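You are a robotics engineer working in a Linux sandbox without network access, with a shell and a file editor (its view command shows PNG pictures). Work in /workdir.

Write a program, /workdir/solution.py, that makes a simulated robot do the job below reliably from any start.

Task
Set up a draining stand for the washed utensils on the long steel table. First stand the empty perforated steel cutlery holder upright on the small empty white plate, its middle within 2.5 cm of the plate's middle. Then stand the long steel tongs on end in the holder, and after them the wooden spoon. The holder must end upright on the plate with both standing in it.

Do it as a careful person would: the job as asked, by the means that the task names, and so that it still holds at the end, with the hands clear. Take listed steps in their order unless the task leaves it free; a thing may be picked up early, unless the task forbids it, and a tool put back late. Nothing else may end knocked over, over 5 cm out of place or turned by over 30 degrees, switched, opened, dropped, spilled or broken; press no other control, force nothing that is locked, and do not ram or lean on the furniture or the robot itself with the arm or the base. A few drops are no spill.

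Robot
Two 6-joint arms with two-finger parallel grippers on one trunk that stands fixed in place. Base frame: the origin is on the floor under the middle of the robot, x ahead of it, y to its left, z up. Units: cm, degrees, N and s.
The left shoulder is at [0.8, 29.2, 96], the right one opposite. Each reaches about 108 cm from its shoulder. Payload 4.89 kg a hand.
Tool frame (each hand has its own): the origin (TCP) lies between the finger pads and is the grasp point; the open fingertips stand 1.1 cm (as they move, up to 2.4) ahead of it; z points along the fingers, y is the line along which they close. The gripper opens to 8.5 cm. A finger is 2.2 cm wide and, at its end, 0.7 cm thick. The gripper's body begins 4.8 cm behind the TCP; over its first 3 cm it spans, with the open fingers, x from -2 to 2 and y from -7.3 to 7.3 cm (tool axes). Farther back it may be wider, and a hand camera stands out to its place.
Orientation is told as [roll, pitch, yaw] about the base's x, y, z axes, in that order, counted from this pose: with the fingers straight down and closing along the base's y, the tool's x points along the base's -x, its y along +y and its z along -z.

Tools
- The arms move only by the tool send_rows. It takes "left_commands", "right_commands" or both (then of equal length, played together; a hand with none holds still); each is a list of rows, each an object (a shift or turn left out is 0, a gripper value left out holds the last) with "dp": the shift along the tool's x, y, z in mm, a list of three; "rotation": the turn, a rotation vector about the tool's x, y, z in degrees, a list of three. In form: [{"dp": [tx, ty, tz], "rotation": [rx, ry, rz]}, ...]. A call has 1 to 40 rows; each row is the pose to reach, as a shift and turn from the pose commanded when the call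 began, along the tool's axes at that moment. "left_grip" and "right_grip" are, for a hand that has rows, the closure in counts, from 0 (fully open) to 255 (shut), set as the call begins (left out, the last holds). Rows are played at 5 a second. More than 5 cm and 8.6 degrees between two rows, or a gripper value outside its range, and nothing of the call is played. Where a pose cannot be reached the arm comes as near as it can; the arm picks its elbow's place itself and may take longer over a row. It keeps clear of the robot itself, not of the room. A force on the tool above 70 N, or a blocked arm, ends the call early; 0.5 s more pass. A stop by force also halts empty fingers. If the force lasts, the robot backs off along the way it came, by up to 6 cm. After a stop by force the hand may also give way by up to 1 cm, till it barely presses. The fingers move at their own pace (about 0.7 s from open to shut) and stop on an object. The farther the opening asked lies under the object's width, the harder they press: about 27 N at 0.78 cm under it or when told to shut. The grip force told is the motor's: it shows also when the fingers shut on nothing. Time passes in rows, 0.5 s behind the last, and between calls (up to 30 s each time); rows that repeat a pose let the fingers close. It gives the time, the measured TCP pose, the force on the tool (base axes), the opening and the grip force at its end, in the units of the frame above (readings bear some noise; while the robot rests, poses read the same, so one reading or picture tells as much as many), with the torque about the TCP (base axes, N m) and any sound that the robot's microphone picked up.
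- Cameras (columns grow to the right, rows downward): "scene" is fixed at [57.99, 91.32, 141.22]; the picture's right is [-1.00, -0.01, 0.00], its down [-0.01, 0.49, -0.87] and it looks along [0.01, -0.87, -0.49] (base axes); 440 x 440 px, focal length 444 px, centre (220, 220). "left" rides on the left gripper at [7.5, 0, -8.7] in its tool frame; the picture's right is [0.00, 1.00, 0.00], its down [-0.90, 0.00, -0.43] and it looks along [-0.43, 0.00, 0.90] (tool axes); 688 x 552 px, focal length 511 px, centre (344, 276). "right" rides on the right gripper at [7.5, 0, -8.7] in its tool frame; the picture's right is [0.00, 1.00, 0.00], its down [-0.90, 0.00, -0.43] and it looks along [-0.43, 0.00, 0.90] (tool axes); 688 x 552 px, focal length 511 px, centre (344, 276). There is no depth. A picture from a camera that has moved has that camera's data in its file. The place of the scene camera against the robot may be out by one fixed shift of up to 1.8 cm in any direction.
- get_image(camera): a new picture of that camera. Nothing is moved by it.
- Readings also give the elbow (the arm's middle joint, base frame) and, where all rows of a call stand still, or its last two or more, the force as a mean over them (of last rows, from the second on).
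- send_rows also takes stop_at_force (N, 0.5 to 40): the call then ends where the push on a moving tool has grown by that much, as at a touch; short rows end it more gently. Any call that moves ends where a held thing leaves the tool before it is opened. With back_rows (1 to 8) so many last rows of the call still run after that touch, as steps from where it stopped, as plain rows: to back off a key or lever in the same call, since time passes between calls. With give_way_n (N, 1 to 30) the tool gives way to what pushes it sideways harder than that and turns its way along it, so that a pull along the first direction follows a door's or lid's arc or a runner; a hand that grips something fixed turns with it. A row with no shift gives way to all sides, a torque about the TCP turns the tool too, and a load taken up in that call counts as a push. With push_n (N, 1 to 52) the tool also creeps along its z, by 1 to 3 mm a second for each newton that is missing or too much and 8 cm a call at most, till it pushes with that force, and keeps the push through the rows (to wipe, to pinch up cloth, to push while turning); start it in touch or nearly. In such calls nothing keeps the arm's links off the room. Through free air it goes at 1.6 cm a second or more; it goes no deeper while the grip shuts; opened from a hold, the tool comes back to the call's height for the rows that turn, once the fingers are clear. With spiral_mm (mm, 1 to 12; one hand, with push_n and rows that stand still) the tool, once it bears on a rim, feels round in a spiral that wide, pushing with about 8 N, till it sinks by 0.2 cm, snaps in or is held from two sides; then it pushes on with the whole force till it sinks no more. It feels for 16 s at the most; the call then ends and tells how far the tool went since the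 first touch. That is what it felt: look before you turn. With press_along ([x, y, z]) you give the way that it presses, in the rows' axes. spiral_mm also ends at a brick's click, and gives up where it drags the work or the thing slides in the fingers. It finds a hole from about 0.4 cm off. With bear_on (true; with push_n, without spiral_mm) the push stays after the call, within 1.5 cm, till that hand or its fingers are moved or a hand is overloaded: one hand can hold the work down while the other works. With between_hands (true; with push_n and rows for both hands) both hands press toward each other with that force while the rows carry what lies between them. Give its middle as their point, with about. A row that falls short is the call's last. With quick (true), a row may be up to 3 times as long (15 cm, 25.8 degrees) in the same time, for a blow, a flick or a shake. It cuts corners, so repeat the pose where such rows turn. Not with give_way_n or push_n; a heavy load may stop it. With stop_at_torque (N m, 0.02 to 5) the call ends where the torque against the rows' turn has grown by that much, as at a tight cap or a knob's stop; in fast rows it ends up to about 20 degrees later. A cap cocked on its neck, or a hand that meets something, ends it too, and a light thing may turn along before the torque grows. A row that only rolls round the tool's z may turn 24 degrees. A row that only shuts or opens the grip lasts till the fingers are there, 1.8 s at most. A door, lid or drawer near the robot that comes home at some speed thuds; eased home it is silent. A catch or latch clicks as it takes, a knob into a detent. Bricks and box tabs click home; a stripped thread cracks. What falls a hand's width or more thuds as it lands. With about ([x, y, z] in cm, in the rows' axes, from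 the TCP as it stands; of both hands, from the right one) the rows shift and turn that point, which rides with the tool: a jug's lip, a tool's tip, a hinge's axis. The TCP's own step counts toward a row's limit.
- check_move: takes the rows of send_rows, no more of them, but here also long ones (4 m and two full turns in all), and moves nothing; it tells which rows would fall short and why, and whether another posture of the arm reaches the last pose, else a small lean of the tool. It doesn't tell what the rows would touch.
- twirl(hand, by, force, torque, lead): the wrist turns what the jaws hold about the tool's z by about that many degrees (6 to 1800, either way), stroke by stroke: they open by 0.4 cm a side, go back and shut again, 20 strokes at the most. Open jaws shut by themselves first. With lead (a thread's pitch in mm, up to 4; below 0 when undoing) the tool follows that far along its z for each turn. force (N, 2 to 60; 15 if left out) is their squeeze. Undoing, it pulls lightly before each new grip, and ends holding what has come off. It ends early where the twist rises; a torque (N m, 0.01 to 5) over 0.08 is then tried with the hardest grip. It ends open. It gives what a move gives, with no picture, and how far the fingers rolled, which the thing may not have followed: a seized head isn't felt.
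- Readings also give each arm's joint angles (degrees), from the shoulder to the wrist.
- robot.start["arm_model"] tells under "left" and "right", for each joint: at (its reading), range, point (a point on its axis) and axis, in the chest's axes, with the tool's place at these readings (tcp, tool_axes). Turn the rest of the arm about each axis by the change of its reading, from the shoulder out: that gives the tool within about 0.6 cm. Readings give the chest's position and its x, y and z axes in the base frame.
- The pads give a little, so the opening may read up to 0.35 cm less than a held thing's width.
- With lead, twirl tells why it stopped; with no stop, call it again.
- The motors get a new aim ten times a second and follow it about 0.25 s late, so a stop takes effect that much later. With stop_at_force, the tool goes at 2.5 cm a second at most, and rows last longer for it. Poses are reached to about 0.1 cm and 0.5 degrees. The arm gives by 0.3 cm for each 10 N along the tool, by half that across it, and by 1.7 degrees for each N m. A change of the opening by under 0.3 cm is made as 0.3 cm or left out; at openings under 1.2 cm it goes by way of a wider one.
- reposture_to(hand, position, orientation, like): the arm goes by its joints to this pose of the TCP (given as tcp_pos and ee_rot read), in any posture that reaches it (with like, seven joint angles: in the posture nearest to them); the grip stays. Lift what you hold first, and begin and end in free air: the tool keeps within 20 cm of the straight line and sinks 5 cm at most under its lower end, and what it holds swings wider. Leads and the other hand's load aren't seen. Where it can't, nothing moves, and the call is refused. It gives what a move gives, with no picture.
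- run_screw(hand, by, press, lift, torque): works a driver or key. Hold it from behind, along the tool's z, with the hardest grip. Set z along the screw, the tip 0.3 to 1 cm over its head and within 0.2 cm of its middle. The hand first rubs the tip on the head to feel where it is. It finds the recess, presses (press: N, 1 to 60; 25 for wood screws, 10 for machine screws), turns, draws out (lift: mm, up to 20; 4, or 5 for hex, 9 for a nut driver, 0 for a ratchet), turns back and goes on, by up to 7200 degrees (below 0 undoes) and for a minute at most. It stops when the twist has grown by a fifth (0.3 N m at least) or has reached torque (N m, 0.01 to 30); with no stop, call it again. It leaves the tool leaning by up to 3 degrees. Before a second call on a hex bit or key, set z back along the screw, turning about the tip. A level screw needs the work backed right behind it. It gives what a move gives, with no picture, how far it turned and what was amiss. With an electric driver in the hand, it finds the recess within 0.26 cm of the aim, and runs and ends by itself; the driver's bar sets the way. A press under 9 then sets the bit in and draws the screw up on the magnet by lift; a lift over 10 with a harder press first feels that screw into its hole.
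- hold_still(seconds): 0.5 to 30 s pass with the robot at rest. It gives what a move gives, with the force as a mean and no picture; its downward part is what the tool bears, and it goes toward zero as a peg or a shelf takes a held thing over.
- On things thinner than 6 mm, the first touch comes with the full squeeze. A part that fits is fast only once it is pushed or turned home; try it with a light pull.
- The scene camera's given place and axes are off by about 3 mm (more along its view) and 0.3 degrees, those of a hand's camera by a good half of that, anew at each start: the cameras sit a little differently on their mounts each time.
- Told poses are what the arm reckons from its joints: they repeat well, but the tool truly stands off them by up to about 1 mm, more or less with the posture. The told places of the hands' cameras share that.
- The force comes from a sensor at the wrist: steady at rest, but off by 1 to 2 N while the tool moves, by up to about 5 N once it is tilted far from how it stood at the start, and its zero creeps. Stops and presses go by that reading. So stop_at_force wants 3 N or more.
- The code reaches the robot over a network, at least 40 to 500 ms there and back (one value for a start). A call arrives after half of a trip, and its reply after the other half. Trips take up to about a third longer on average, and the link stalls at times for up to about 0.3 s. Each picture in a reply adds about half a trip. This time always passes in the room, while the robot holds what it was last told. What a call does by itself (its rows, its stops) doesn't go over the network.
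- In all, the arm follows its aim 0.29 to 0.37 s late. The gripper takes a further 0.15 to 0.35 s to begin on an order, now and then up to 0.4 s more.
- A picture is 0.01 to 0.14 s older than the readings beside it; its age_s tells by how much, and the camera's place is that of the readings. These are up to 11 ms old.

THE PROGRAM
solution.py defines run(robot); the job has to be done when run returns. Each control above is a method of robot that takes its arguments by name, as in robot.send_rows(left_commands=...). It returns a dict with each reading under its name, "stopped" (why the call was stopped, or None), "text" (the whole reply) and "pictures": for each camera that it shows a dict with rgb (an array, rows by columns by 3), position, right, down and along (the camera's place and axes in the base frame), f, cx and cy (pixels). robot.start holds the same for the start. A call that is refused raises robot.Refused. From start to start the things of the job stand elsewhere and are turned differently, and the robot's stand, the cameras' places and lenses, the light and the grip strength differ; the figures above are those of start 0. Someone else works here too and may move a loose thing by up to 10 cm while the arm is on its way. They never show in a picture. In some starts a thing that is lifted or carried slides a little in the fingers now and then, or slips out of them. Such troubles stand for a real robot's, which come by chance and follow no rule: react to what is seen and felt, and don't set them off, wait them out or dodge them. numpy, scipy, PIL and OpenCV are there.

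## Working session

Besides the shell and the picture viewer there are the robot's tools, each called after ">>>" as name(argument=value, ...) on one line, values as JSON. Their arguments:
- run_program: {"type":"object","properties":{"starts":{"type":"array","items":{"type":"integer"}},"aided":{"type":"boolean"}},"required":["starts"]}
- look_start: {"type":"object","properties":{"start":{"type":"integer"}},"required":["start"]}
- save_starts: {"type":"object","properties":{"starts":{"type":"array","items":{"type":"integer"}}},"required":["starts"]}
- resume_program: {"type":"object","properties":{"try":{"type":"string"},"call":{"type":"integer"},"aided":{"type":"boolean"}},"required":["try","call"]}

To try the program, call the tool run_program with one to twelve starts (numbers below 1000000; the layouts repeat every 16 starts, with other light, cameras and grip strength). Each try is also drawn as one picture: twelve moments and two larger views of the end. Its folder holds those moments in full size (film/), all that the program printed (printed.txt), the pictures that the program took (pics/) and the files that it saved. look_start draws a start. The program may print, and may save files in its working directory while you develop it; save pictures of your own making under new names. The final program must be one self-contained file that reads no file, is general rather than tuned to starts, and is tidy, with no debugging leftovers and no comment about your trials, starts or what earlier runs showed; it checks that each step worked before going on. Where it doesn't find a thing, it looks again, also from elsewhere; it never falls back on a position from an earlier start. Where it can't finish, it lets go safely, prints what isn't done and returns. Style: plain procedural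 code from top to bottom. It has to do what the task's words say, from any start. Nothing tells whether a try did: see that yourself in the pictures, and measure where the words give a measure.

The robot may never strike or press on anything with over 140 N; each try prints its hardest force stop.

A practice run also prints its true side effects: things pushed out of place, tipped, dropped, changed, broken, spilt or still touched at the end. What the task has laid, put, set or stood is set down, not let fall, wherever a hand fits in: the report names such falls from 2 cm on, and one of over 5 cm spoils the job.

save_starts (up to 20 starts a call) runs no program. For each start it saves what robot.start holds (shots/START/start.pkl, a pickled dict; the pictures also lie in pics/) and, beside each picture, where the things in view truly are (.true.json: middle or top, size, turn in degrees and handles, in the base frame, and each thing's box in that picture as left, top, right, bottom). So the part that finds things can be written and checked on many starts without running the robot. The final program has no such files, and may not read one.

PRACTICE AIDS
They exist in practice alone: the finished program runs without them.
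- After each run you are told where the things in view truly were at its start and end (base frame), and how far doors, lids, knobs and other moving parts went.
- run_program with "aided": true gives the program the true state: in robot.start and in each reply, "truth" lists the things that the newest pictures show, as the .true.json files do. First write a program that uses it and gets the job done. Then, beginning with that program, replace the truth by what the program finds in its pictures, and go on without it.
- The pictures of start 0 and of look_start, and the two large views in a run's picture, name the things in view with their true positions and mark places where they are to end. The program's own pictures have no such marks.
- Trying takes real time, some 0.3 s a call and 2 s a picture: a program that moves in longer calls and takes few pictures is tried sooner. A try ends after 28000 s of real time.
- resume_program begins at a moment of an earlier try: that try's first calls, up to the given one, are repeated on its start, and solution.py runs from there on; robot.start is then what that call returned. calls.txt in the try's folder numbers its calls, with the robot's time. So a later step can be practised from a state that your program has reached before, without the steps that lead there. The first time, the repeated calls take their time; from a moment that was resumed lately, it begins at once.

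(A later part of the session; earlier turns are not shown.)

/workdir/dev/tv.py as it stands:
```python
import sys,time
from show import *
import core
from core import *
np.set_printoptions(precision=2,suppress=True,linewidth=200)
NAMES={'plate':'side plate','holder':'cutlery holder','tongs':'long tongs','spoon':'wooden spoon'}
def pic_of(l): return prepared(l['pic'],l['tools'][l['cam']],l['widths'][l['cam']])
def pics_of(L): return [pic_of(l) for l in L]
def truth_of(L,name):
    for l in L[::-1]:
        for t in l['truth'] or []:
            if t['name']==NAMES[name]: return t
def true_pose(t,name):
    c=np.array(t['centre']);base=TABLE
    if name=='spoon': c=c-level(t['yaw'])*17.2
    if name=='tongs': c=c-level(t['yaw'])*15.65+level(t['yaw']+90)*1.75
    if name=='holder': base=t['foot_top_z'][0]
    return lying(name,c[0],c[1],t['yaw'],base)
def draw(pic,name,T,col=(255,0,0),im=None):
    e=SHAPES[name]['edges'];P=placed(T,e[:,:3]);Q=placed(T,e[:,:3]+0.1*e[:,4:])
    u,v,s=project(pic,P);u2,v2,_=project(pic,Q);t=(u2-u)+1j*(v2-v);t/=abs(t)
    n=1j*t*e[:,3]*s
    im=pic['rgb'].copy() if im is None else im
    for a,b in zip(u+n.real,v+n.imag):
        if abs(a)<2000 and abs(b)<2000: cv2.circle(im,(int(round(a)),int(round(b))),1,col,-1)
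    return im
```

```bash
cd /workdir; sed -n 330,680p dev/core.py
```

```text
    """A picture from the hand's camera, taken where the hand is or, with open fingers, at T."""
    if T is not None:
        move(robot, hand, [T], width=OPEN)
    picture = robot.get_image(camera=hand)["pictures"][hand]
    return prepared(picture, tool(hand), now[hand + "_gripper_width"])


def edge_field(image):
    """Edges as complex numbers: up to 1 in size, at twice the gradient's angle so that its sign doesn't count."""
    g = cv2.Sobel(image, cv2.CV_32F, 1, 0) + 1j * cv2.Sobel(image, cv2.CV_32F, 0, 1)
    return g * g / (abs(g) ** 2 + 0.25)


def search(pictures, name, base=TABLE, cell=0.125):
    """Poses at which the thing might rest anywhere on the table, the best first.

    Pots and bowls are round too, so a round outline counts less far from where the thing was last seen.
    """
    shape = SHAPES[name]
    edges = shape["edges"][shape["edges"][:, 2] >= 0]
    x, y = np.meshgrid(np.arange(48, 104, cell), np.arange(-85, 80, cell))
    plane = np.stack([x, y, np.full_like(x, base + shape["rest"] + np.median(edges[:, 2]))], -1)
    field, views = 0, 0.5
    for picture in pictures:
        u, v, _ = project(picture, plane)
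        free = cv2.erode(sample(picture["free"], u, v), np.ones((3, 3))) > 0.99
        field = field + free * edge_field(sample(cv2.GaussianBlur(picture[shape["channel"]], (0, 0), 0.6), u, v))
        views = views + free
    field = ndimage.gaussian_filter(field / views, 1.2)[::2, ::2].astype(np.complex64)
    along = edges[:, 4] + 1j * edges[:, 5]
    spots = (edges[:, 0] + 1j * edges[:, 1] + 1j * along * edges[:, 3]) / (2 * cell)
    size = [fft.next_fast_len(n + int(abs(spots).max()) + 1) for n in field.shape]
    spectrum, peaks, likely = fft.fft2(field, size), [], 1
    if name in world and name not in UTENSILS:
        likely = np.where(np.hypot(x - world[name][0, 3], y - world[name][1, 3]) < 15, 1, 0.5)[::2, ::2]
    for yaw in shape["yaws"]:
        spin = np.exp(1j * np.radians(yaw))
        at = np.round(spots * spin)
        stamp = np.zeros(size, np.complex64)
        np.add.at(stamp, (at.imag.astype(int), at.real.astype(int)), -(along * spin) ** 2)
        score = likely * fft.ifft2(spectrum * fft.fft2(stamp).conj()).real[:field.shape[0], :field.shape[1]]
        i, j = np.unravel_index(score.argmax(), score.shape)
        peaks.append((score[i, j], x[2 * i, 2 * j], y[2 * i, 2 * j], yaw))
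    return np.array([lying(name, *peak[1:], base) for peak in sorted(peaks, reverse=True)[:4]])


def agreement(picture, name, poses, blur, above):
    """For each pose and each point of the thing's outline, how well it lies on an edge and whether it is in view."""
    shape = SHAPES[name]
    edges = shape["edges"]
    points = placed(poses, edges[:, :3])
    u, v, scale = project(picture, points)
    u_on, v_on, _ = project(picture, placed(poses, edges[:, :3] + 0.1 * edges[:, 4:]))
    along = np.exp(1j * np.arctan2(v_on - v, u_on - u))
    spots = u + 1j * v + 1j * along * edges[:, 3] * scale

    zoom = min(1.0, 11 * np.linalg.norm(points.mean((0, 1)) - picture["position"]) / picture["f"])
    image, free = [cv2.resize(picture[key], None, fx=zoom, fy=zoom, interpolation=cv2.INTER_AREA)
                   for key in (shape["channel"], "free")]
    field = ndimage.gaussian_filter(edge_field(cv2.GaussianBlur(image, (0, 0), 0.6)) * free, blur)
    found = sample(np.dstack([field.real, field.imag, free]).astype(np.float32),
                   (spots.real + 0.5) * zoom - 0.5, (spots.imag + 0.5) * zoom - 0.5)
    found *= points[..., 2:] > above
    return -((found[..., 0] - 1j * found[..., 1]) * along ** 2).real, found[..., 2]


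def fit(pictures, name, guesses, spread, pivot=None, tries=600, above=0):
    """The pose near the guesses that suits the pictures best, and the share of the outline that matches in each.

    The spread is that of shifts along the thing's own axes and of turns about them, through the pivot.
    """
    pivot = pose([SHAPES[name]["middle"], 0, 0] if pivot is None else pivot)
    best = np.reshape(guesses, (-1, 4, 4))
    for blur, share in ((3, 1), (2.2, 0.5), (1.6, 0.25), (1.2, 0.12), (1.2, 0.05)):
        d = chance.normal(size=(tries, 6)) * spread * np.where(chance.random((tries, 6)) < 0.12, 1, share)
        nudges = pivot @ pose(d[:, :3], Rotation.from_rotvec(d[:, 3:], degrees=True).as_matrix()) @ np.linalg.inv(pivot)
        poses = np.vstack([best, best[chance.integers(len(best), size=tries)] @ nudges])
        match, visible = np.stack([np.sum(agreement(picture, name, poses, blur, above), -1) for picture in pictures], 1)
        order = np.argsort((0.1 * visible - match).sum(0))
        best = poses[order[:12]]
    match, visible = match[:, order[0]], visible[:, order[0]]
    return best[0], (match / (visible + 3))[visible > max(10, 0.3 * visible.max())]


def refit(pictures, name, guesses):
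    """The thing's pose if it rests near one of the guesses, else None."""
    T, shares = fit(pictures, name, guesses, [0.7, 0.7, 0, 0, 0, 1.5 * (name in UTENSILS)])
    half_hidden = name == "plate" and "holder" in world and apart(T, world["holder"]) < 12
    return T if len(shares) and shares.mean() > SEEN * (0.7 if half_hidden else 1) else None


def whole(pictures, name, T):
    """Whether each quarter of a utensil's outline matches, so that it isn't some other long edge."""
    edges = SHAPES[name]["edges"]
    quarter = 2 * (edges[:, 0] > 16) + (edges[:, 1] + edges[:, 3] > 0)
    match, visible = np.sum([agreement(picture, name, T[None], 1.2, 0) for picture in pictures], 0)[:, 0]
    return min(np.bincount(quarter, match) / (np.bincount(quarter, visible) + 3)) > 0.9 * SEEN


def holder_at_plate(pictures):
    """The holder's pose if it stands in the plate's middle or askew on its rim, else None."""
    guess = search(pictures, "holder", TABLE + PLATE_WELL)[0]
    T, shares = fit(pictures, "holder", [guess, world.get("holder", guess)], [1, 1, 0.7, 7, 7, 0], tries=1500)
    if apart(T, world["plate"]) < CENTRED:
        return refit(pictures, "holder", lying("holder", *T[:2, 3], 0, TABLE + PLATE_WELL))
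    return T if apart(T, world["plate"]) < 17 and len(shares) and shares.mean() > SEEN else None


def find(pictures, name):
    """The pose of a thing that rests on the table, or of the holder on the plate; None if it isn't seen."""
    T = holder_at_plate(pictures) if name == "holder" and "plate" in world else None
    if T is None:
        T = refit(pictures, name, search(pictures, name))
    return T if T is None or name not in UTENSILS or whole(pictures, name, T) else None


def update(pictures, name):
    """Note where the pictures show the thing; False if they don't."""
    T = find(pictures, name)
    if T is not None:
        world[name] = T
    return T is not None


def locate(robot, hand, name):
    """Look for a thing where it was last seen, then all along the table; True if it is found."""
    x = world["edge"] + 13
    last = middle(name, world[name])[1] if name in world else 30 * SIDE[hand]
    places = [(hand, last, 26), (hand, last, 42)]
    places += [(arm, y * SIDE[arm], 30) for arm in (hand, OTHER[hand]) for y in (5, 30, 55)]
    for count, (arm, y, slant) in enumerate(places):
        if count in (2, 5):
            park(robot, OTHER[arm])
        pictures = [look(robot, arm, viewpoint([x, y + aside, TABLE + 4], 0, slant + aside, 50)) for aside in (5, -5)]
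        found = update(pictures, name)
        if found:
            break
    if arm != hand:
        park(robot, arm)
    return found


def relief(pictures):
    """Points on the sharp detail of the first picture, by stereo against the others."""
    first = pictures[0]
    fine = [cv2.GaussianBlur(p["grey"], (0, 0), 0.9) - cv2.GaussianBlur(p["grey"], (0, 0), 2.5) for p in pictures]
    v, u = np.indices(fine[0].shape)
    rays = first["along"] + ((u - first["cx"])[..., None] * first["right"]
                             + (v - first["cy"])[..., None] * first["down"]) / first["f"]
    corners = ([0, 0, -1, -1], [0, -1, 0, -1])
    frame = np.float32([u[corners], v[corners]]).T
    least, depth = np.full(u.shape, np.inf), np.zeros(u.shape)
    for distance in 1 / np.linspace(1 / 25, 1 / 170, 130):
        costs = []
        for picture, detail in zip(pictures[1:], fine[1:]):
            there = np.float32(project(picture, first["position"] + distance * rays[corners])[:2]).T
            warped = cv2.warpPerspective(detail, cv2.getPerspectiveTransform(there, frame), u.shape[::-1])
            costs.append(cv2.GaussianBlur((warped - fine[0]) ** 2, (0, 0), 2.5)
                         / cv2.GaussianBlur(warped ** 2 + fine[0] ** 2 + 1e-5, (0, 0), 2.5))
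        cost = (sum(costs) - 0.7 * np.max(costs, 0)) / (len(costs) - 0.7)
        depth[cost < least] = distance
        least = np.minimum(cost, least)
    sure = (least < 0.2) & (abs(fine[0]) > 0.025) & (cv2.erode(first["free"], np.ones((9, 9))) > 0.5)
    points = first["position"] + rays[sure] * depth[sure, None]
    points = points[points[:, 2] > TABLE - 0.8]
    return points[cKDTree(points).query_ball_point(points, 0.8, return_length=True) >= 15]


def survey(robot, names):
    """Find the table's edge, the named things and the clutter around them; gives the names of those not found."""
    pictures, clouds = [], []
    for hand, y in (("right", -10), ("right", -45), ("left", 28)):
        V = viewpoint([world.get("edge", AHEAD) + 15, y, TABLE], 0, 28, 58)
        shots = [look(robot, hand, shifted(V, [dx, dy, 0]))
                 for dx, dy in ((0, 0), (3, -2), (1.5, 4), (-5, 2), (-2, -6))]
        clouds.append(relief(shots))
        pictures += shots[2:]
        flat = np.vstack(clouds)
        flat = flat[flat[:, 2] < TABLE + 0.4, 0]
        if len(flat) > 100:
            counts, bins = np.histogram(flat, np.arange(45, 85, 0.5))
            world["edge"] = bins[np.convolve(counts, [1, 2, 1], "same").argmax()] + 0.25
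    if "edge" not in world:
        return ["table"]
    missing = [name for name in names if not update(pictures, name) and not locate(robot, "left", name)]

    points = thinned(np.vstack(clouds), 0.5)
    world["clutter"] = np.zeros((0, 3))
    own = cKDTree(obstacles()).query(points)[0] < 1.6
    tops = points[~own & (points[:, 2] > TABLE + 1.2) & (points[:, 0] > world["edge"] - 15)]
    world["clutter"] = np.vstack([tops, tops - UP * 1.5])
    return missing


# ---------------------------------------------------------------- picking up

def reach_down(robot, hand, name, G, way_in, across, grazing=False):
    """Bring the open fingers to the thing, seeing on the way that it is still there; True if they are at it.

    Where the camera's view grazes the table, it overrates offsets and shows next to nothing at the end.
    """
    across = unit(across * [1, 1, 0])
    for distance in (15, 5, 0):
        if distance:
            arrived = move(robot, hand, [shifted(G, way_in * distance)], cm=3)
        elif name == "holder":
            arrived = not feel(robot, hand, [G], 0.4, 4)
        else:
            if not feel(robot, hand, [shifted(G, way_in)], 0.4, 5):
                feel(robot, hand, [shifted(G, UP * 0.4), shifted(G, -UP * 0.5)], 0.08, 4)
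            arrived = tool(hand)[2, 3] < G[2, 3] + 0.45
            move(robot, hand, [shifted(tool(hand), UP * 0.2)])
        if not arrived or (grazing and not distance):
            return arrived
        T = refit([look(robot, hand)], name, world[name])
        if T is None:
            return False
        offset = (middle(name, T) - middle(name, world[name])) * (0.4 if grazing else 1)
        if abs(offset @ across) > 0.8 or (distance == 15 and np.linalg.norm(offset) > 1.5):
            return False
        if distance:
            G, world[name] = [shifted(P, across * (offset @ across)) for P in (G, world[name])]
    return True


def back_out(robot, hand, way_in, distance):
    T = tool(hand)
    move(robot, hand, [shifted(T, way_in * 4)], cm=1.5)
    move(robot, hand, [shifted(T, way_in * distance)])


# ---------------------------------------------------------------- the holder

def rim_grip(hand, T, swing):
    """The tool pose that pinches the holder's wall on the arm's own side, the fingers tilted along the rim."""
    azimuth = outward(hand, T[:3, 3]) + swing
    ahead, left, up = axes(np.cross(level(azimuth + 90), T[:3, 2]), T[:3, 2]).T
    out = left * SIDE[hand]
    wall = unit(-up - 0.074 * out)
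    z = wall * np.cos(np.radians(25)) + ahead * np.sin(np.radians(25))
    return pose(T[:3, 3] + out * 5.42 + wall * 1.5 - z * 0.3, axes(z * (ahead @ z) - ahead, z))


def plate_view(hand, azimuth):
    return viewpoint(world["plate"][:3, 3] + [0, -5 * SIDE[hand], 5], -azimuth * SIDE[hand], 40, 48)


def on_plate():
    return lying("holder", *world["plate"][:2, 3], 0, TABLE + PLATE_WELL)


def plan_holder(robot):
    """The hand and the swing of a grip on the rim that is clear of all else and reaches the plate too, or None."""
    nearer = "left" if world["holder"][1, 3] >= world["plate"][1, 3] - 6 else "right"
    points = obstacles("holder")
    for hand, swing in itertools.product((nearer, OTHER[nearer]), (0, 20, -20, 40, -40, 60, -60)):
        G, end = rim_grip(hand, world["holder"], swing), rim_grip(hand, on_plate(), swing)
        way = [shifted(G, world["holder"][:3, 2] * 22), G]
        if hand_gap(way, 4.5, points) > 1 and reachable(robot, hand, way + [shifted(end, UP * 6)]):
            return hand, swing
    return None


def squared(T, G):
    """The holder's pose, spun so that its x axis runs along the wall where the tool pose G pinches it."""
    return pose(T[:3, 3], axes(np.cross(G[:3, 1], T[:3, 2]), T[:3, 2]))


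def hangs(robot, hand, tare):
    """Whether the hand bears the holder, so that it hasn't slid down onto the table or the plate."""
    return holds(hand, "holder") and load(robot, hand) > tare + 1.1


def carry_to(robot, hand, held, end):
    """Take the held holder toward a tool pose till it is there or touches something; False if that is out of reach.

    It goes along the table's front if clutter is in the way.
    """
    way = [shifted(tool(hand), UP * max(0, end[2, 3] - tool(hand)[2, 3])), end]
    if thing_gap([T @ held for T in way], "holder", cKDTree(world["clutter"])) < 1.5:
        way[1:1] = [shifted(T, [world["edge"] + 10 - T[0, 3], 0, 0]) for T in way]
    if not reachable(robot, hand, way):
        return False
    feel(robot, hand, way, 1, 3)
    world["holder"] = tool(hand) @ held
    return True


def carry_holder(robot, hand, swing):
    """Pinch the holder's rim, carry it low over the plate, watched by the other hand, and set it down there.

    If the plate isn't seen there or is out of reach, the holder is set down where it stood.
    """
    tare = load(robot, hand)
    grip(robot, hand, 0)
    if not holds(hand, "holder"):
        return
    held = np.linalg.inv(tool(hand)) @ squared(world["holder"], tool(hand))
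    lifted = shifted(tool(hand), UP * 3.5)
    move(robot, hand, [lifted], cm=0.8)
    for attempt in range(7):
        T, goal = tool(hand), on_plate()
        over = shifted(squared(goal, rim_grip(hand, goal, swing)), UP * 3) @ np.linalg.inv(held)
        there = apart(T @ held, goal) < 0.6 and np.linalg.norm(rotvec(T[:3, :3].T @ over[:3, :3])) < 3
        if (attempt and there) or not hangs(robot, hand, tare):
            break
        in_reach = carry_to(robot, hand, held, over)
        if not hangs(robot, hand, tare):
            break
        pictures = [look(robot, OTHER[hand], plate_view(OTHER[hand], azimuth)) for azimuth in (35, 65)]
        if not update(pictures, "plate") or not in_reach:
            carry_to(robot, hand, held, lifted)
            break
        T, shares = fit(pictures + [look(robot, hand)], "holder", world["holder"], [0.8, 0.1, 0.5, 1, 4, 3],
                        np.linalg.inv(held)[:3, 3], 800)
        if len(shares) and shares.mean() > SEEN:
            held = np.linalg.inv(tool(hand)) @ squared(T, tool(hand))
    if holds(hand, "holder"):
        feel(robot, hand, [shifted(tool(hand), -UP * 6)], 0.12, 4)


def stand_holder(robot, inside):
    """One try at standing the holder on the plate; gives the utensils that stand in it afterwards."""
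    plan = plan_holder(robot)
    if plan is None:
        survey(robot, ["plate", "holder"])
        return inside
    hand, swing = plan
    G, way_in = rim_grip(hand, world["holder"], swing), world["holder"][:3, 2]
    move(robot, OTHER[hand], [plate_view(OTHER[hand], 65)], width=OPEN)
    move(robot, hand, [shifted(G, way_in * 22)], width=4.5)
    if not reach_down(robot, hand, "holder", G, way_in, G[:3, 1]):
        back_out(robot, hand, way_in, CARRY - tool(hand)[2, 3])
        locate(robot, hand, "holder")
        return inside
    carry_holder(robot, hand, swing)
    world["holder"] = lying("holder", *world["holder"][:2, 3], 0, TABLE + PLATE_WELL)
    grip(robot, hand, 3.5)
    back_out(robot, hand, UP, CARRY - tool(hand)[2, 3])
    return inspect(robot, inside)


# ---------------------------------------------------------------- the utensils

def rod_grip(name, T, arm, s, roll, width):
    """The tool pose that pinches a lying utensil s cm from its foot, the pinched point and the direction there.

    The tongs are taken by one arm. The hand leans to the utensil's top, so that it points down once that stands.
    """
    splay = arm * TONGS_SPREAD if name == "tongs" else 0
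    along = level(heading(T[:3, 0]) + splay)
```

```bash
cd /workdir; sed -n 680,1010p dev/core.py
```

```text
    along = level(heading(T[:3, 0]) + splay)
    point = T[:3, 3] + along * s + T[:3, 1] * 0.05 * splay
    z = -along * np.sin(np.radians(20)) - UP * np.cos(np.radians(20))
    R = turn(along, roll) @ axes(z * (along @ z) - along, z)
    lowest = 1.1 * abs(R[2, 0]) + (width / 2 + 0.7) * abs(R[2, 1])
    G = pose(point - R[:, 2] * (2.4 + (TABLE + lowest - point[2]) / -R[2, 2]), R)
    return G, point, along


def beyond(name, points):
    """The points without those that the lying utensil all but touches."""
    return points[cKDTree(placed(world[name], SHAPES[name]["body"])).query(points)[0] > 1.2]


def lifting_places(name):
    """Poses just over the table, the best first, where nothing hangs over the utensil and it is clear of the edge."""
    T, points = world[name], obstacles(name)
    overhead = cKDTree(points[points[:, 2] > TABLE + 2.5, :2])
    dx, dy, yaw = np.mgrid[-12:6.1:0.5, -10:12.1:1, -20:21:2].reshape(3, -1)
    spin = Rotation.from_rotvec(yaw[:, None] * UP, degrees=True).as_matrix()
    places = pose(middle(name, T) + np.stack([dx, dy, 0 * dx + 2.5], -1), spin) @ shifted(T, -middle(name, T))
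    body = SHAPES[name]["body"][::2]
    spots = placed(places, body)[..., :2]
    gaps = np.minimum(overhead.query(spots, distance_upper_bound=4)[0], 4)
    foot_in, top_in = [spots[:, end, 0].min(1) - world["edge"] for end in (body[:, 0] < 2, body[:, 0] > 24)]
    cost = 0.15 * np.hypot(dx, dy) + 0.02 * abs(yaw) - 5 * np.minimum(gaps.min(1), 1.7) - 2 * gaps.mean(1)
    cost += 2 * np.maximum(0, 1.2 - foot_in) + 2 * np.maximum(0, 4 - top_in)
    order = [k for k in np.argsort(cost) if gaps[k].min() > 1 and top_in[k] > 0]
    return [places[order[k]] for k in np.unique(np.geomspace(1, 3000, 30).astype(int)) - 1 if k < len(order)]


def way_out(name, G, held, places, points, margin):
    """Hand poses that draw a pinched utensil out from under things and lift it, or None."""
    tree = cKDTree(beyond(name, obstacles(name)))
    for place in places:
        L = place @ np.linalg.inv(world[name]) @ G
        way = [shifted(G, UP * 1.2), L, shifted(L, UP * (CARRY - L[2, 3]))]
        if thing_gap([P @ held for P in way], name, tree) > margin / 2 and hand_gap(way, 1, points) > margin:
            return way
    return None


def plan_pick(robot, hand, name, margin):
    """A grip on the lying utensil and a way out for it that keep the hand so far from all else, or None."""
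    T, places = world[name], lifting_places(name)
    points = with_space_below(around(obstacles(name), middle(name, T), 38))
    best, width, arms = (18.5, 2.4, (1, -1)) if name == "tongs" else (19.5, 3.6, (0,))
    options = []
    for arm, s, roll in itertools.product(arms, (0, 1.5, -1.5, 3), (0, 5, -5, 10, -10, 15, -15)):
        G, point, along = rod_grip(name, T, arm, best + s, roll, width)
        gap = hand_gap([backed(G, 30), G], width, points)
        if gap > margin:
            cost = 0.5 * abs(s) + 0.15 * abs(roll) + 0.1 * point[0] - 1.5 * min(gap, 2.5)
            held = np.linalg.inv(shifted(G, UP * 0.15)) @ turned(T, point, along, roll)
            options.append((cost, len(options), G, held))
    for _, _, G, held in sorted(options)[:12]:
        way = way_out(name, G, held, places, points, margin)
        if way and reachable(robot, hand, [backed(G, 30), G] + way):
            return G, width, held, way
    return None


def plan_drag(robot, hand, name):
    """Where the fingers hook behind the utensil's near side and where they draw it to, or None.

    It is hooked near its middle so that neither end lags, and drawn to the table's edge with its wide end
    a little farther in so that it can't tip off.
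    """
    T, points, centre = world[name], obstacles(name), middle(name, world[name])
    side = np.sign(T[0, 1])
    splay = -TONGS_SPREAD * side if name == "tongs" else 0
    along = level(heading(T[:3, 0]) + splay)
    back = np.cross(UP, along) * side
    pull = world["edge"] + 3.5 - centre[0]
    place = shifted(turned(T, centre, UP, -78 * side - heading(T[:3, 0])), [pull, 0, 0])
    if pull > -1 or back[0] < 0.7 or thing_gap([T, place], name, cKDTree(beyond(name, points))) < 0.3:
        return None
    options = []
    for s, slant in itertools.product((17, 18, 19, 20, 21), (35, 43, 47, 50, 53, 57)):
        point = T[:3, 3] + along * s - back * (0.35 if splay else -0.7)
        R = axes(-back - UP * np.tan(np.radians(slant)), -UP)
        corner = point + back * (0.7 + 1.4 * np.tan(np.radians(slant))) - UP * 0.75
        G = pose(corner - R @ [1.1, 0, fingertip(HOOK)], R)
        end = place @ np.linalg.inv(T) @ shifted(G, -back * 0.7)
        gap = hand_gap([backed(G, 25), G, end, backed(end, 25)], HOOK, points)
        camera = placed(G, np.array([[9.9, 0, -7.8], [6.0, 0, -7.8]]))
        if gap > 0.5 and np.all((camera[:, 2] > TABLE + 0.7) | (camera[:, 0] < world["edge"] - 1.2)):
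            options.append((2 * max(s, 18) + 0.03 * slant - 3 * min(gap, 2.2), len(options), G, end))
    return next(((G, end) for _, _, G, end in sorted(options) if reachable(robot, hand, [backed(G, 25), G, end])), None)


def drag(robot, hand, name, G, end):
    """Draw a lying utensil briskly out from under things with the tips of the open fingers."""
    move(robot, hand, [backed(G, 25)], width=HOOK)
    if reach_down(robot, hand, name, G, -G[:3, 2], G[:3, 0], grazing=True):
        T = tool(hand)
        play(robot, hand, between([T, shifted(end, UP * (T[2, 3] + 0.4 - end[2, 3]))], 2, 6))
        move(robot, hand, [shifted(tool(hand), -tool(hand)[:3, 0] * 0.5)])
    back_out(robot, hand, -tool(hand)[:3, 2], 25)


def lay_back(robot, hand, way):
    """Take the held utensil back along the way it was lifted, lay it on the table and let go."""
    move(robot, hand, [way[2]], cm=3, degrees=6)
    if not feel(robot, hand, [way[1]], 0.5, 5):
        feel(robot, hand, [shifted(way[1], -UP * 4)], 0.12, 4)
    grip(robot, hand, now[hand + "_gripper_width"] + 1.5)
    back_out(robot, hand, UP, CARRY - tool(hand)[2, 3])


def pick_utensil(robot, hand, name):
    """Pinch the lying utensil and lift it clear; gives its pose in the hand and the way it went, or None."""
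    plan = plan_pick(robot, hand, name, 1.4)
    if plan is None:
        hook = plan_drag(robot, hand, name)
        if hook:
            drag(robot, hand, name, *hook)
            return None
    plan = plan or plan_pick(robot, hand, name, 0.9) or plan_pick(robot, hand, name, 0.4)
    if plan is None:
        park(robot, OTHER[hand])
        survey(robot, [name])
        return None
    G, opening, held, way = plan
    move(robot, hand, [backed(G, 30)], width=opening)
    if reach_down(robot, hand, name, G, -G[:3, 2], G[:3, 1]):
        grip(robot, hand, 0)
    if not holds(hand, name):
        grip(robot, hand, opening)
        back_out(robot, hand, -G[:3, 2], 30)
        return None
    move(robot, hand, way[:2], cm=2.4, degrees=6)
    if holds(hand, name):
        move(robot, hand, way[2:], cm=2)
    if holds(hand, name):
        return held, way
    rest = [P for P in way[1:] if P[2, 3] > tool(hand)[2, 3] - 0.5]
    move(robot, hand, rest or way[2:], cm=2.5)
    return None


def upright(held, foot, mouth, azimuth):
    """The utensil's pose from its foot through a point of the holder's mouth, held from the given azimuth."""
    side = np.linalg.inv(held)[2, 2] * level(azimuth)
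    return pose(foot, axes(mouth - foot, side))


def stand_options(hand, name):
    """Ways to put a utensil in: cost, then foot, entry and resting point at the rim, then the hand's azimuth."""
    rim = world["holder"][:3, 3]
    floor, radial = rim - UP * HOLDER_DEPTH, outward(hand, rim)
    for swing in (0, 12, -12, 24, -24, 36, -36):
        azimuth = radial + swing
        if name == "tongs":
            d = level(azimuth)
            yield 0.03 * abs(swing - 12 * SIDE[hand]), floor + 1.9 * d, rim + 1.0 * d, rim + 3.6 * d, azimuth
            continue
        for lean, aside in itertools.product(range(0, 360, 15), (0, 1.2, -1.2, 2.2, -2.2)):
            d, off = level(lean), level(lean + 90) * aside
            back, front = np.sqrt(2.9 ** 2 - aside ** 2), np.sqrt(3.9 ** 2 - aside ** 2)
            yield (0.02 * abs(swing) + 0.5 * abs(aside), floor + off - back * d, rim + off + (front - 2.5) * d,
                   rim + off + front * d, azimuth)


def stand_way(held, option):
    """Hand poses from over the holder's mouth down to where the utensil leans on the rim."""
    _, foot, entry, rest, azimuth = option
    going_in, resting = upright(held, foot, entry, azimuth), upright(held, foot, rest, azimuth)
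    way = [shifted(going_in, (entry - foot) * share) for share in (1.3, 0.3)] + [shifted(resting, UP * 1.5), resting]
    return [T @ np.linalg.inv(held) for T in way]


def plan_stand(robot, hand, name, held, tried):
    """The way in that keeps the hand and the utensil best clear of the rim, the other utensil and the clutter."""
    near = around(obstacles(name, "holder", "plate"), world["holder"][:3, 3], 40)
    tree = cKDTree(near)
    points = np.vstack([near, placed(world["holder"], SHAPES["holder"]["body"])])
    ranked = []
    for option in stand_options(hand, name):
        way = stand_way(held, option)
        if way[-1][2, 2] < -0.15 and all(np.linalg.norm(option[1] - foot) > 1.5 for foot in tried):
            gap = thing_gap([T @ held for T in way], name, tree)
            ranked.append((option[0] - 4 * min(gap, 1.5), len(ranked), gap, option, way))
    checked = []
    for cost, index, gap, option, way in sorted(ranked)[:40]:
        room = hand_gap(way + [backed(way[-1], 8)], SHAPES[name]["pinch"][1] + 0.8, points)
        if gap > 0.15 and room > 0.3:
            checked.append((cost - 3 * min(room, 1.5), index, option, way))
    return next((option for _, _, option, way in sorted(checked) if reachable(robot, hand, way)), None)


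def side_view(hand):
    """Where the free hand watches from, square to the hand that works."""
    rim = world["holder"][:3, 3]
    return viewpoint(rim + UP * 17, outward(OTHER[hand], rim) - 90 * SIDE[hand], 70, 57)


def in_hand(picture, hand, name, held):
    """The utensil's pose in the fingers as the picture shows it, or as before if it isn't made out."""
    pinch = np.array([0, 0, 1.6])
    guesses = [tool(hand) @ turned(held @ pose([slide, 0, 0]), pinch, [0, 1, 0], swing)
               for swing in np.arange(-40, 41, 1.5) for slide in (-2, 0, 2)]
    pivot = placed(np.linalg.inv(held), pinch[None])[0]
    T, shares = fit([picture], name, guesses, [1.5, 0.05, 0.3, 2, 1.5, 0.5], pivot, 1500, world["holder"][2, 3])
    return np.linalg.inv(tool(hand)) @ T if len(shares) and shares.mean() > SEEN else held


def put_in(robot, hand, name, held):
    """Stand the held utensil in the holder and let go; False if it is still in the hand."""
    tried = []
    for _ in range(4):
        option = plan_stand(robot, hand, name, held, tried)
        if option is None:
            return False
        move(robot, hand, [shifted(stand_way(held, option)[0], UP * 2)], cm=2.5, degrees=5)
        if not holds(hand, name):
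            return True
        picture = look(robot, OTHER[hand])
        holder = refit([picture], "holder", world["holder"])
        if holder is None:
            return False
        moved = apart(holder, world["holder"]) > 0.8
        world["holder"] = holder if moved else world["holder"]
        before, held = held, in_hand(picture, hand, name, held)
        if moved or np.linalg.norm(held[:3, 3] - before[:3, 3]) > 2.5:
            continue

        way = stand_way(held, option)
        move(robot, hand, way[:1], cm=1, degrees=3)
        if not feel(robot, hand, way[1:3], 0.45, 4):
            feel(robot, hand, [shifted(way[3], -UP * 2)], 0.08, 3)
        if holds(hand, name) and (tool(hand) @ held)[2, 3] > option[1][2] + 1.9:
            tried.append(option[1])
            move(robot, hand, [P for P in way[1::-1] if P[2, 3] > tool(hand)[2, 3]] or way[:1], cm=1.5, degrees=3)
            continue

        world[name] = tool(hand) @ held
        grip(robot, hand, SHAPES[name]["pinch"][1] + 0.8)
        T = tool(hand)
        move(robot, hand, [backed(T, 5)], cm=0.5)
        move(robot, hand, [backed(T, 12), shifted(backed(T, 18), UP * 12)])
        return True
    return False


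def leaning_guesses(name, count=12000):
    """Poses in which a utensil may stand in the holder, most with the foot at the wall or leaning on the rim."""
    rim = world["holder"][:3, 3]
    at_foot, at_mouth, facing = level(chance.uniform(0, 360, (3, count)))
    foot = rim - UP * HOLDER_DEPTH + at_foot * 3.8 * np.minimum(np.sqrt(chance.uniform(0, 1.5, (count, 1))), 1)
    reach = chance.normal(SHAPES[name]["leans_at"], 0.25, (count, 1))
    reach *= np.minimum(chance.uniform(0.2, 5, (count, 1)), 1)
    return pose(foot, axes(rim + at_mouth * reach - foot, facing))


def fit_standing(pictures, name, guesses):
    """The mean share of the utensil's outline that matches over the holder's rim, and its pose there."""
    rim = world["holder"][:3, 3]
    T, _ = fit(pictures, name, guesses, [0.8, 0.4, 0.4, 15, 2.5, 2.5], tries=1500, above=rim[2])
    T, shares = fit(pictures, name, T, [3, 0.1, 0.1, 60 if name == "spoon" else 5, 0.3, 0.3], tries=1500, above=rim[2])
    foot = T[:3, 3] - rim + UP * HOLDER_DEPTH
    standing = np.linalg.norm(foot[:2]) < RIM and abs(foot[2]) < 5 and T[2, 0] > 0.75
    return shares.mean() if standing and sum(shares > SEEN) >= 2 else 0, T


def stands_in_holder(pictures, name):
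    """Whether the pictures show the utensil standing on the holder's floor; notes its pose if so."""
    batches = [world[name]] + [leaning_guesses(name) for _ in range(3)]
    share, T = max((fit_standing(pictures, name, guesses) for guesses in batches), key=lambda found: found[0])
    if share < SEEN * (1 + 1.3 / len(pictures)):
        return False
    world[name] = T
    return True


def inspect(robot, names):
    """Look at the stand with both hands, again from elsewhere if need be; gives those utensils that stand in it."""
    found, pictures = [], []
    for azimuth, slant in ((55, 55), (30, 65), (75, 45)):
        target = world["plate"][:3, 3] + UP * 17
        pictures += [look(robot, hand, viewpoint(target, -azimuth * SIDE[hand], slant, 50)) for hand in SIDE]
        unseen = [name for name in ("plate", "holder") if not update(pictures[-2:], name)]
        found += [name for name in names if name not in found and stands_in_holder(pictures, name)]
        if not unseen and len(found) == len(names):
            break
    for name in unseen:
        locate(robot, "left", name)
    return found


def stand_utensil(robot, name, inside):
    """One try at standing a utensil on end in the holder; gives the utensils that stand in it afterwards."""
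    hand = "left" if middle(name, world[name])[1] > world["holder"][1, 3] else "right"
    move(robot, OTHER[hand], [side_view(OTHER[hand])], width=OPEN)
    if locate(robot, hand, name):
        picked = pick_utensil(robot, hand, name)
        if not picked:
            return inside
        held, way = picked
        if not put_in(robot, hand, name, held):
            lay_back(robot, hand, way)
            return inspect(robot, inside)
    return inspect(robot, inside + [name])


# ---------------------------------------------------------------- the job

def undone(inside):
    """The things that aren't in their places, in the order of the job; the holder is judged harder while empty."""
    off_plate = apart(world["holder"], world["plate"]) > (CENTRED if inside else CENTRED - 0.7)
    return ["holder"] * int(off_plate) + [name for name in UTENSILS if name not in inside]


def run(robot):
    now.update(robot.start)
    missing = survey(robot, SHAPES)
    inside, tries = [], dict.fromkeys(SHAPES, 0)
    while not missing and undone(inside) and tries[undone(inside)[0]] < TRIES:
        name = undone(inside)[0]
        tries[name] += 1
        inside = stand_holder(robot, inside) if name == "holder" else stand_utensil(robot, name, inside)
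    for hand in SIDE:
        park(robot, hand)
    if missing:
        print("Nothing is done. Not found:", ", ".join(missing))
    elif undone(inside):
        print("Not done. Not in place:", ", ".join(undone(inside)))
    else:
        print(f"Done. The holder is {apart(world['holder'], world['plate']):.1f} cm off the plate's middle.")
```

```bash
cd /workdir; cat dev/harness.py; echo ------; cat dev/diag.py; echo ------; cat dev/build.sh; echo -----; grep -v "^  pic" runs/049_start75/out.txt | cut -c1-190 | tail -50
```

```text
# ================= practice harness (not part of the final program)
import builtins, pickle, time, traceback
_F=open('out.txt','w'); LOG=[]; TRUTH={}
def log(*a): builtins.print(*a,file=_F,flush=True)
np.set_printoptions(precision=2,suppress=True,linewidth=200)
NAMES={'plate':'side plate','holder':'cutlery holder','tongs':'long tongs','spoon':'wooden spoon'}
def _tr(name):
    t=TRUTH.get(NAMES[name]); return t and (t['centre'],t.get('yaw'),t.get('tilt'),t.get('foot_top_z'))
def _short(v):
    if isinstance(v,np.ndarray) and v.shape==(4,4): return f'<{v[:3,3]} x{v[:3,0]}>'
    if isinstance(v,np.ndarray): return str(v) if v.size<8 else f'arr{v.shape}'
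    if isinstance(v,dict): return 'pic'
    if isinstance(v,(list,tuple)): return '['+','.join(_short(k) for k in v[:6])+']'
    if isinstance(v,float): return '%.2f'%v
    return str(v) if isinstance(v,(str,int,bool,np.bool_,type(None))) else ''
def _wrap(fn,args=True):
    f=globals()[fn]
    def g(*a,**k):
        t=time.process_time(); r=f(*a,**k)
        names=[x for x in a if isinstance(x,str)]
        log(f"  {fn}{names} -> {_short(r)} cpu {time.process_time()-t:.1f}",*[_tr(n) for n in names if n in NAMES and fn in('fit','stands_in_holder','put_in','reach_down')])
        return r
    globals()[fn]=g
for fn in 'fit plan_holder plan_drag plan_pick plan_stand reach_down load hangs carry_holder locate put_in stands_in_holder reachable lay_back survey inspect'.split(): _wrap(fn)
_play=play
def play(robot,hand,poses,width=None,**o):
    r=_play(robot,hand,poses,width,**o)
    for t in now.get('truth') or []: TRUTH[t['name']]=t
    E=np.linalg.inv(poses[-1])@tool(hand); e=np.linalg.norm(E[:3,3])
    log(f"t={now['time']} {hand[0]} {now[hand+'_tcp_pos']} {now[hand+'_ee_rot']} w {now[hand+'_gripper_width']} F {now[hand+'_contact_force']}",o or '',('ERR %.1f q %s'%(e,now[hand+'_joint angles'])) if e>0.4 and r else '',('STOP '+now['stopped'][:70]) if now['stopped'] else '',[l for l in now['text'].split('\n') if 'sound' in l or 'thud' in l] or '')
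    return r
def look(robot,hand,T=None):
    import sys
    if T is not None: move(robot,hand,[T],width=OPEN)
    r=robot.get_image(camera=hand); p=r['pictures'][hand]
    for t in r.get('truth') or []: TRUTH[t['name']]=t
    f=sys._getframe(1); tag=f.f_code.co_name if f.f_code.co_name[0]!='<' else f.f_back.f_code.co_name
    LOG.append(dict(tag=tag,cam=hand,truth=r.get('truth'),pic=dict(p),tools={h:tool(h) for h in SIDE},widths={h:now[h+'_gripper_width'] for h in SIDE},world={k:v for k,v in world.items() if k!='clutter'}))
    log('  pic',len(LOG)-1,tag,hand)
    return prepared(p,tool(hand),now[hand+'_gripper_width'])
_run=run
def run(robot):
    now['arm_model']={'left':{'point':[[6.,42.,0.]]},'right':{'point':[[6.,-42.,0.]]}}
    try: _run(robot)
    except Exception: log(traceback.format_exc()); raise
    finally:
        for l in LOG: l['pic']['rgb']=cv2.imencode('.png',l['pic']['rgb'])[1]
        pickle.dump(LOG,open('log.pkl','wb')); pickle.dump(world,open('world.pkl','wb'))
        log('END',[(n,_tr(n)) for n in NAMES])
------

def _run(robot):
    now.update(robot.start)
    look(robot,"right",viewpoint([72,-45,90],0,20,55))
    q=robot.get_image(camera='right')
    for t in q['truth']:
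        if t['name']=='griddle turner': log(t)
------
cd /workdir/dev; cat core.py harness.py > ../solution.py
-----
t=214.6 r [59.82, -44.98, 132.25] [0.0, 5.0, 0.1] w 8.52 F [0.4, -1.1, -0.5]    
{'name': 'griddle turner', 'centre': [71.2, -45.5, 95.7], 'size': [42.0, 6.0, 2.5], 'yaw': -73.0, 'tilt': 28, 'foot_top_z': [84.7, 106.8]}
END [('plate', ([69.4, -11.9, 85.9], -119.0, 0, [85.0, 86.8])), ('holder', ([68.9, -12.2, 92.5], -2.0, 0, [85.7, 99.2])), ('tongs', ([61.8, -40.6, 86.3], -80.0, 0, [85.0, 87.6])), ('spoon', 
```

```bash
cd /workdir; ls runs | tail -30; grep -v "^  pic" runs/047_start76/out.txt | cut -c1-190 | sed -n 55,125p
```

```text
041_start50
041_start51
041_start52
041_start53
041_start54
041_start55
041_start60
041_start61
042_start61
043_start60
044_start32
045_start60
046_start64
046_start65
046_start66
046_start67
046_start68
046_start69
046_start70
046_start71
047_start72
047_start73
047_start74
047_start75
047_start76
047_start77
047_start78
047_start79
048_start76
049_start75grep: runs/047_start76/out.txt: No such file or directory
```

```bash
cd /workdir; grep -v "^  pic" runs/047_start74/out.txt | cut -c1-190 | sed -n 55,135p; cat dev/t20.py; cat dev/t8.py
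```

```text
import pickle,glob,sys
for r in sorted(glob.glob('../runs/0*')):
    if not any(r.split('/')[-1].startswith(a) for a in sys.argv[1:]): continue
    try: L=pickle.load(open(r+'/log.pkl','rb'))
    except Exception: continue
    last=None;out=[]
    for i,l in enumerate(L):
        for t in l['truth'] or []:
            if t['name']=='griddle turner':
                k=(round(t['centre'][2],1),t['yaw'],t['tilt'])
                if k!=last: out.append(f"{i}{l['tag'][:7]}:{k}")
                last=k;li=i
    print(r[8:],len(L),*out,'last seen',li if last else None)
from tv import *
import pickle,glob,sys
run=sys.argv[1]
W=pickle.load(open(glob.glob(f'../runs/{run}*/world.pkl')[0],'rb'))
L=loadlog(run);k=[i for i,l in enumerate(L) if l['tag']=='locate'][-1 if 0 else 0];world.update(L[k]['world']);world['clutter']=W['clutter']
T0=true_pose(truth_of(L[:10],'tongs'),'tongs'); sh=np.array([T0[0,3]-67.6,T0[1,3]+27.1,0]); print(sh)
core.reachable=lambda *a:True
a,b=np.array([70.6,-27.5,86.2])+sh,np.array([76.2,-45.4,95.7])+sh
H=cKDTree(a+np.linspace(0,1.3,80)[:,None]*(b-a))
def tg(T): return H.query(placed(T,SHAPES['tongs']['body']))[0].min()-1.2
def desc(p): return f"G {p[0][:3,3]-sh} roll {np.degrees(np.arcsin(p[0][2,1])):.0f} handgap {hand_gap([backed(p[0],30),p[0]]+p[3],2.4,H.data)-1.2:.1f} com {middle('tongs',p[3][1]@p[2])[0]-world['edge']:.1f} tg {tg(p[3][1]@p[2]):.1f} yaw {heading((p[3][1]@p[2])[:3,0]):.0f} y {(p[3][1]@p[2])[1,3]-sh[1]:.1f}"
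for dx,dy,yaw in [(5.3,6.1,-11),(7,3,-10),(7,6,-5),(4,8,-12),(6,7,8),(0,0,0),(0.4,0,0),(-1.7,3,-6),(3.4,6.7,-8),(0,8,0),(0,8,-12),(2,6,10),(2,9,5),(5,7,-10),(6,8,0),(4,4,-12),(1,5,-5),(-2,8,-6),(-2,-4,-10),(8,5,-10)]:
    world['tongs']=shifted(turned(T0,middle('tongs',T0),UP,yaw),[dx,dy,0]);t=time.time()
    p=plan_pick(None,'right','tongs',1.4);s=''
    if p: s=desc(p)
    else:
        d=plan_drag(None,'right','tongs')
        if d:
            s=f"drag {d[0][:3,3]-sh} gap {hand_gap([backed(d[0],25),d[0]],HOOK,obstacles('tongs')):.1f} -> {d[1][0,3]-sh[0]:.1f}"
            world['tongs']=d[1]@np.linalg.inv(shifted(d[0],-unit(d[0][:3,2]*[1,1,0])*0.7))@world['tongs'];p=plan_pick(None,'right','tongs',1.4)
            s+=f" yaw {heading(world['tongs'][:3,0]):.0f} com {middle('tongs',world['tongs'])[0]-world['edge']:.1f} slant {np.degrees(np.arccos(-d[0][2,2])):.0f} tg {tg(world['tongs']):.1f} then {p and desc(p)}"
        else: s='none; 0.9: %s'%bool(plan_pick(None,'right','tongs',0.9))
    print(dx,dy,yaw,s,'%.1fs'%(time.time()-t))grep: runs/047_start74/out.txt: No such file or directory
```

```bash
cd /workdir; ls runs/047_start76 runs/047_start76/film runs/048_start76; cat runs/047_start76/printed.txt; sed -n 70,110p runs/047_start76/calls.txt | cut -c1-200; grep -v "^  pic" runs/048_start76/out.txt | cut -c1-220 | head -60
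```

```text
runs/047_start76:
calls.txt
film
film.png
pics
printed.txt
solution.py

runs/047_start76/film:
00_0s.png
01_47s.png
02_83s.png
03_138s.png
04_198s.png
05_296s.png
06_376s.png
07_530s.png
08_748s.png
09_930s.png
10_1088s.png
11_1211s.png

runs/048_start76:
calls.txt
film
film.png
log.pkl
out.txt
pics
printed.txt
solution.py
world.pkl
Not done. Not in place: tongs, spoon
70 123.9 s send_rows
71 123.9 s get_image
72 125.7 s send_rows
73 125.8 s get_image
74 128.5 s send_rows
75 131.7 s send_rows
76 131.7 s get_image
77 133.5 s send_rows
78 133.6 s get_image
79 137.6 s check_move
80 141.6 s send_rows
81 143.9 s send_rows
82 144.0 s get_image
83 146.1 s send_rows
84 146.2 s get_image
85 149.1 s send_rows
86 153.5 s send_rows
87 154.4 s send_rows
88 154.5 s get_image
89 157.2 s send_rows
90 158.7 s send_rows
91 161.1 s send_rows
92 164.4 s send_rows
93 165.3 s send_rows
94 169.5 s send_rows
95 169.6 s get_image
96 171.3 s send_rows
97 171.4 s get_image
98 175.5 s send_rows
99 175.5 s get_image
100 177.3 s send_rows
101 177.4 s get_image
102 182.9 s send_rows
103 187.0 s send_rows
104 187.1 s get_image
105 188.9 s send_rows
106 188.9 s get_image
107 192.7 s send_rows
108 192.8 s get_image
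109 194.6 s send_rows
110 194.7 s get_image
t=162.9 l [75.61, 1.05, 107.4] [-0.3, -46.5, -99.9] w 8.53 F [3.2, 2.4, 0.3]    
[('long tong', [67.2, -38.6, 88.7], -79.0, 15, [86.4, 91.0]), ('griddle t', [77.2, -44.5, 99.4], -74.0, 9, [95.4, 103.4])]
[[ -0.15   0.96   0.22  66.54]
 [  0.93   0.07   0.36 -42.24]
 [  0.33   0.26  -0.91  90.5 ]
 [  0.     0.     0.     1.  ]] 0.23
t=165.4 r [66.51, -42.23, 99.86] [16.2, 19.4, -80.6] w 0.0 F [-0.1, -0.6, -0.8]   STOP stopped in row 9 (right hand): the held thing left the tool; the comma 
ger_force: 20.8
right_joint angles: [-23.1, 11.8, 0.0, 103.1, 118.9, 65.2, 61.2]
right_elbow: [14.21, -44.81, 137.59]
right joints allow a turn about the tool's z of: [110.0, -230.0]
chest position: [0.01, -0.0, 96.02]
chest axes: [[1.0, 0.0, -0.0001], [0.0, 1.0, 0.0001], [0.0001, -0.0001, 1.0]]
stopped in row 9 (right hand): the held thing left the tool; the commanded pose is now the measured one
None [('long tong', [56.9, -41.2, 41.8], -83.0, 109, [32.6, 51.0]), ('griddle t', [77.2, -44.5, 99.4], -74.0, 9, [95.4, 103.4])]
None [('long tong', [56.2, -40.6, 10.3], -86.0, 138, [-0.4, 21.0]), ('griddle t', [77.2, -44.5, 99.4], -74.0, 9, [95.4, 103.4])]
None [('long tong', [53.2, -48.0, 3.3], -87.0, 68, [-1.2, 7.8]), ('griddle t', [77.2, -44.5, 99.4], -74.0, 9, [95.4, 103.4])]
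None [('long tong', [51.6, -50.1, 6.3], -84.0, 49, [-0.1, 12.6]), ('griddle t', [77.2, -44.5, 99.4], -74.0, 9, [95.4, 103.4])]
None [('long tong', [52.6, -51.6, 4.4], -76.0, 43, [-0.1, 8.9]), ('griddle t', [77.2, -44.5, 99.4], -74.0, 9, [95.4, 103.4])]
None [('long tong', [52.4, -52.3, 1.8], -70.0, 12, [-0.8, 4.4]), ('griddle t', [77.2, -44.5, 99.4], -74.0, 9, [95.4, 103.4])]
None [('long tong', [52.1, -52.4, 1.5], -70.0, 13, [-0.9, 3.8]), ('griddle t', [77.2, -44.5, 99.4], -74.0, 9, [95.4, 103.4])]
None [('long tong', [51.9, -52.5, 1.3], -71.0, 5, [-0.3, 3.0]), ('griddle t', [77.2, -44.5, 99.4], -74.0, 9, [95.4, 103.4])]
END [('plate', ([75.6, -1.2, 85.9], -165.0, 0, [85.0, 86.8])), ('holder', ([75.8, -1.3, 92.5], -108.0, 0, [85.7, 99.2])), ('tongs', ([56.4, -40.7, 57.6], -83.0, 53, [49.9, 65.4])), ('spoon', ([71.0, 30.8, 85.8], -90.0, 0
```

```bash
cd /workdir; sed -n 60,110p runs/047_start74/calls.txt | cut -c1-200; cd dev; python3 t20.py 0 | grep -v "last seen None" | cut -c1-260 | tail -60
```

```text
60 121.2 s send_rows
61 124.5 s send_rows
62 124.8 s get_image
63 126.9 s send_rows
64 127.2 s get_image
65 131.4 s check_move
66 135.5 s send_rows
67 138.0 s send_rows
68 138.3 s get_image
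69 140.7 s send_rows
70 141.0 s get_image
71 144.2 s send_rows
72 148.8 s send_rows
73 149.9 s send_rows
74 150.4 s get_image
75 153.2 s send_rows
76 155.2 s send_rows
77 160.1 s send_rows
78 161.2 s send_rows
79 165.5 s send_rows
80 165.8 s get_image
81 167.9 s send_rows
82 168.3 s get_image
83 172.3 s check_move
84 176.4 s send_rows
85 178.9 s send_rows
86 179.2 s get_image
87 181.6 s send_rows
88 181.9 s get_image
89 185.1 s send_rows
90 189.7 s send_rows
91 190.8 s send_rows
92 191.1 s get_image
93 193.9 s send_rows
94 195.2 s send_rows
95 197.6 s send_rows
96 201.5 s send_rows
97 202.6 s send_rows
98 206.9 s send_rows
99 207.2 s get_image
100 209.3 s send_rows
101 209.6 s get_image
102 213.9 s send_rows
103 214.2 s get_image
104 216.2 s send_rows
105 216.5 s get_image
106 222.6 s send_rows
107 226.9 s send_rows
108 227.3 s get_image
109 229.4 s send_rows
110 229.7 s get_imageTraceback (most recent call last):
  File "/workdir/dev/t20.py", line 11, in <module>
    if k!=last: out.append(f"{i}{l['tag'][:7]}:{k}")
                                 ~^^^^^^^
KeyError: 'tag'
```

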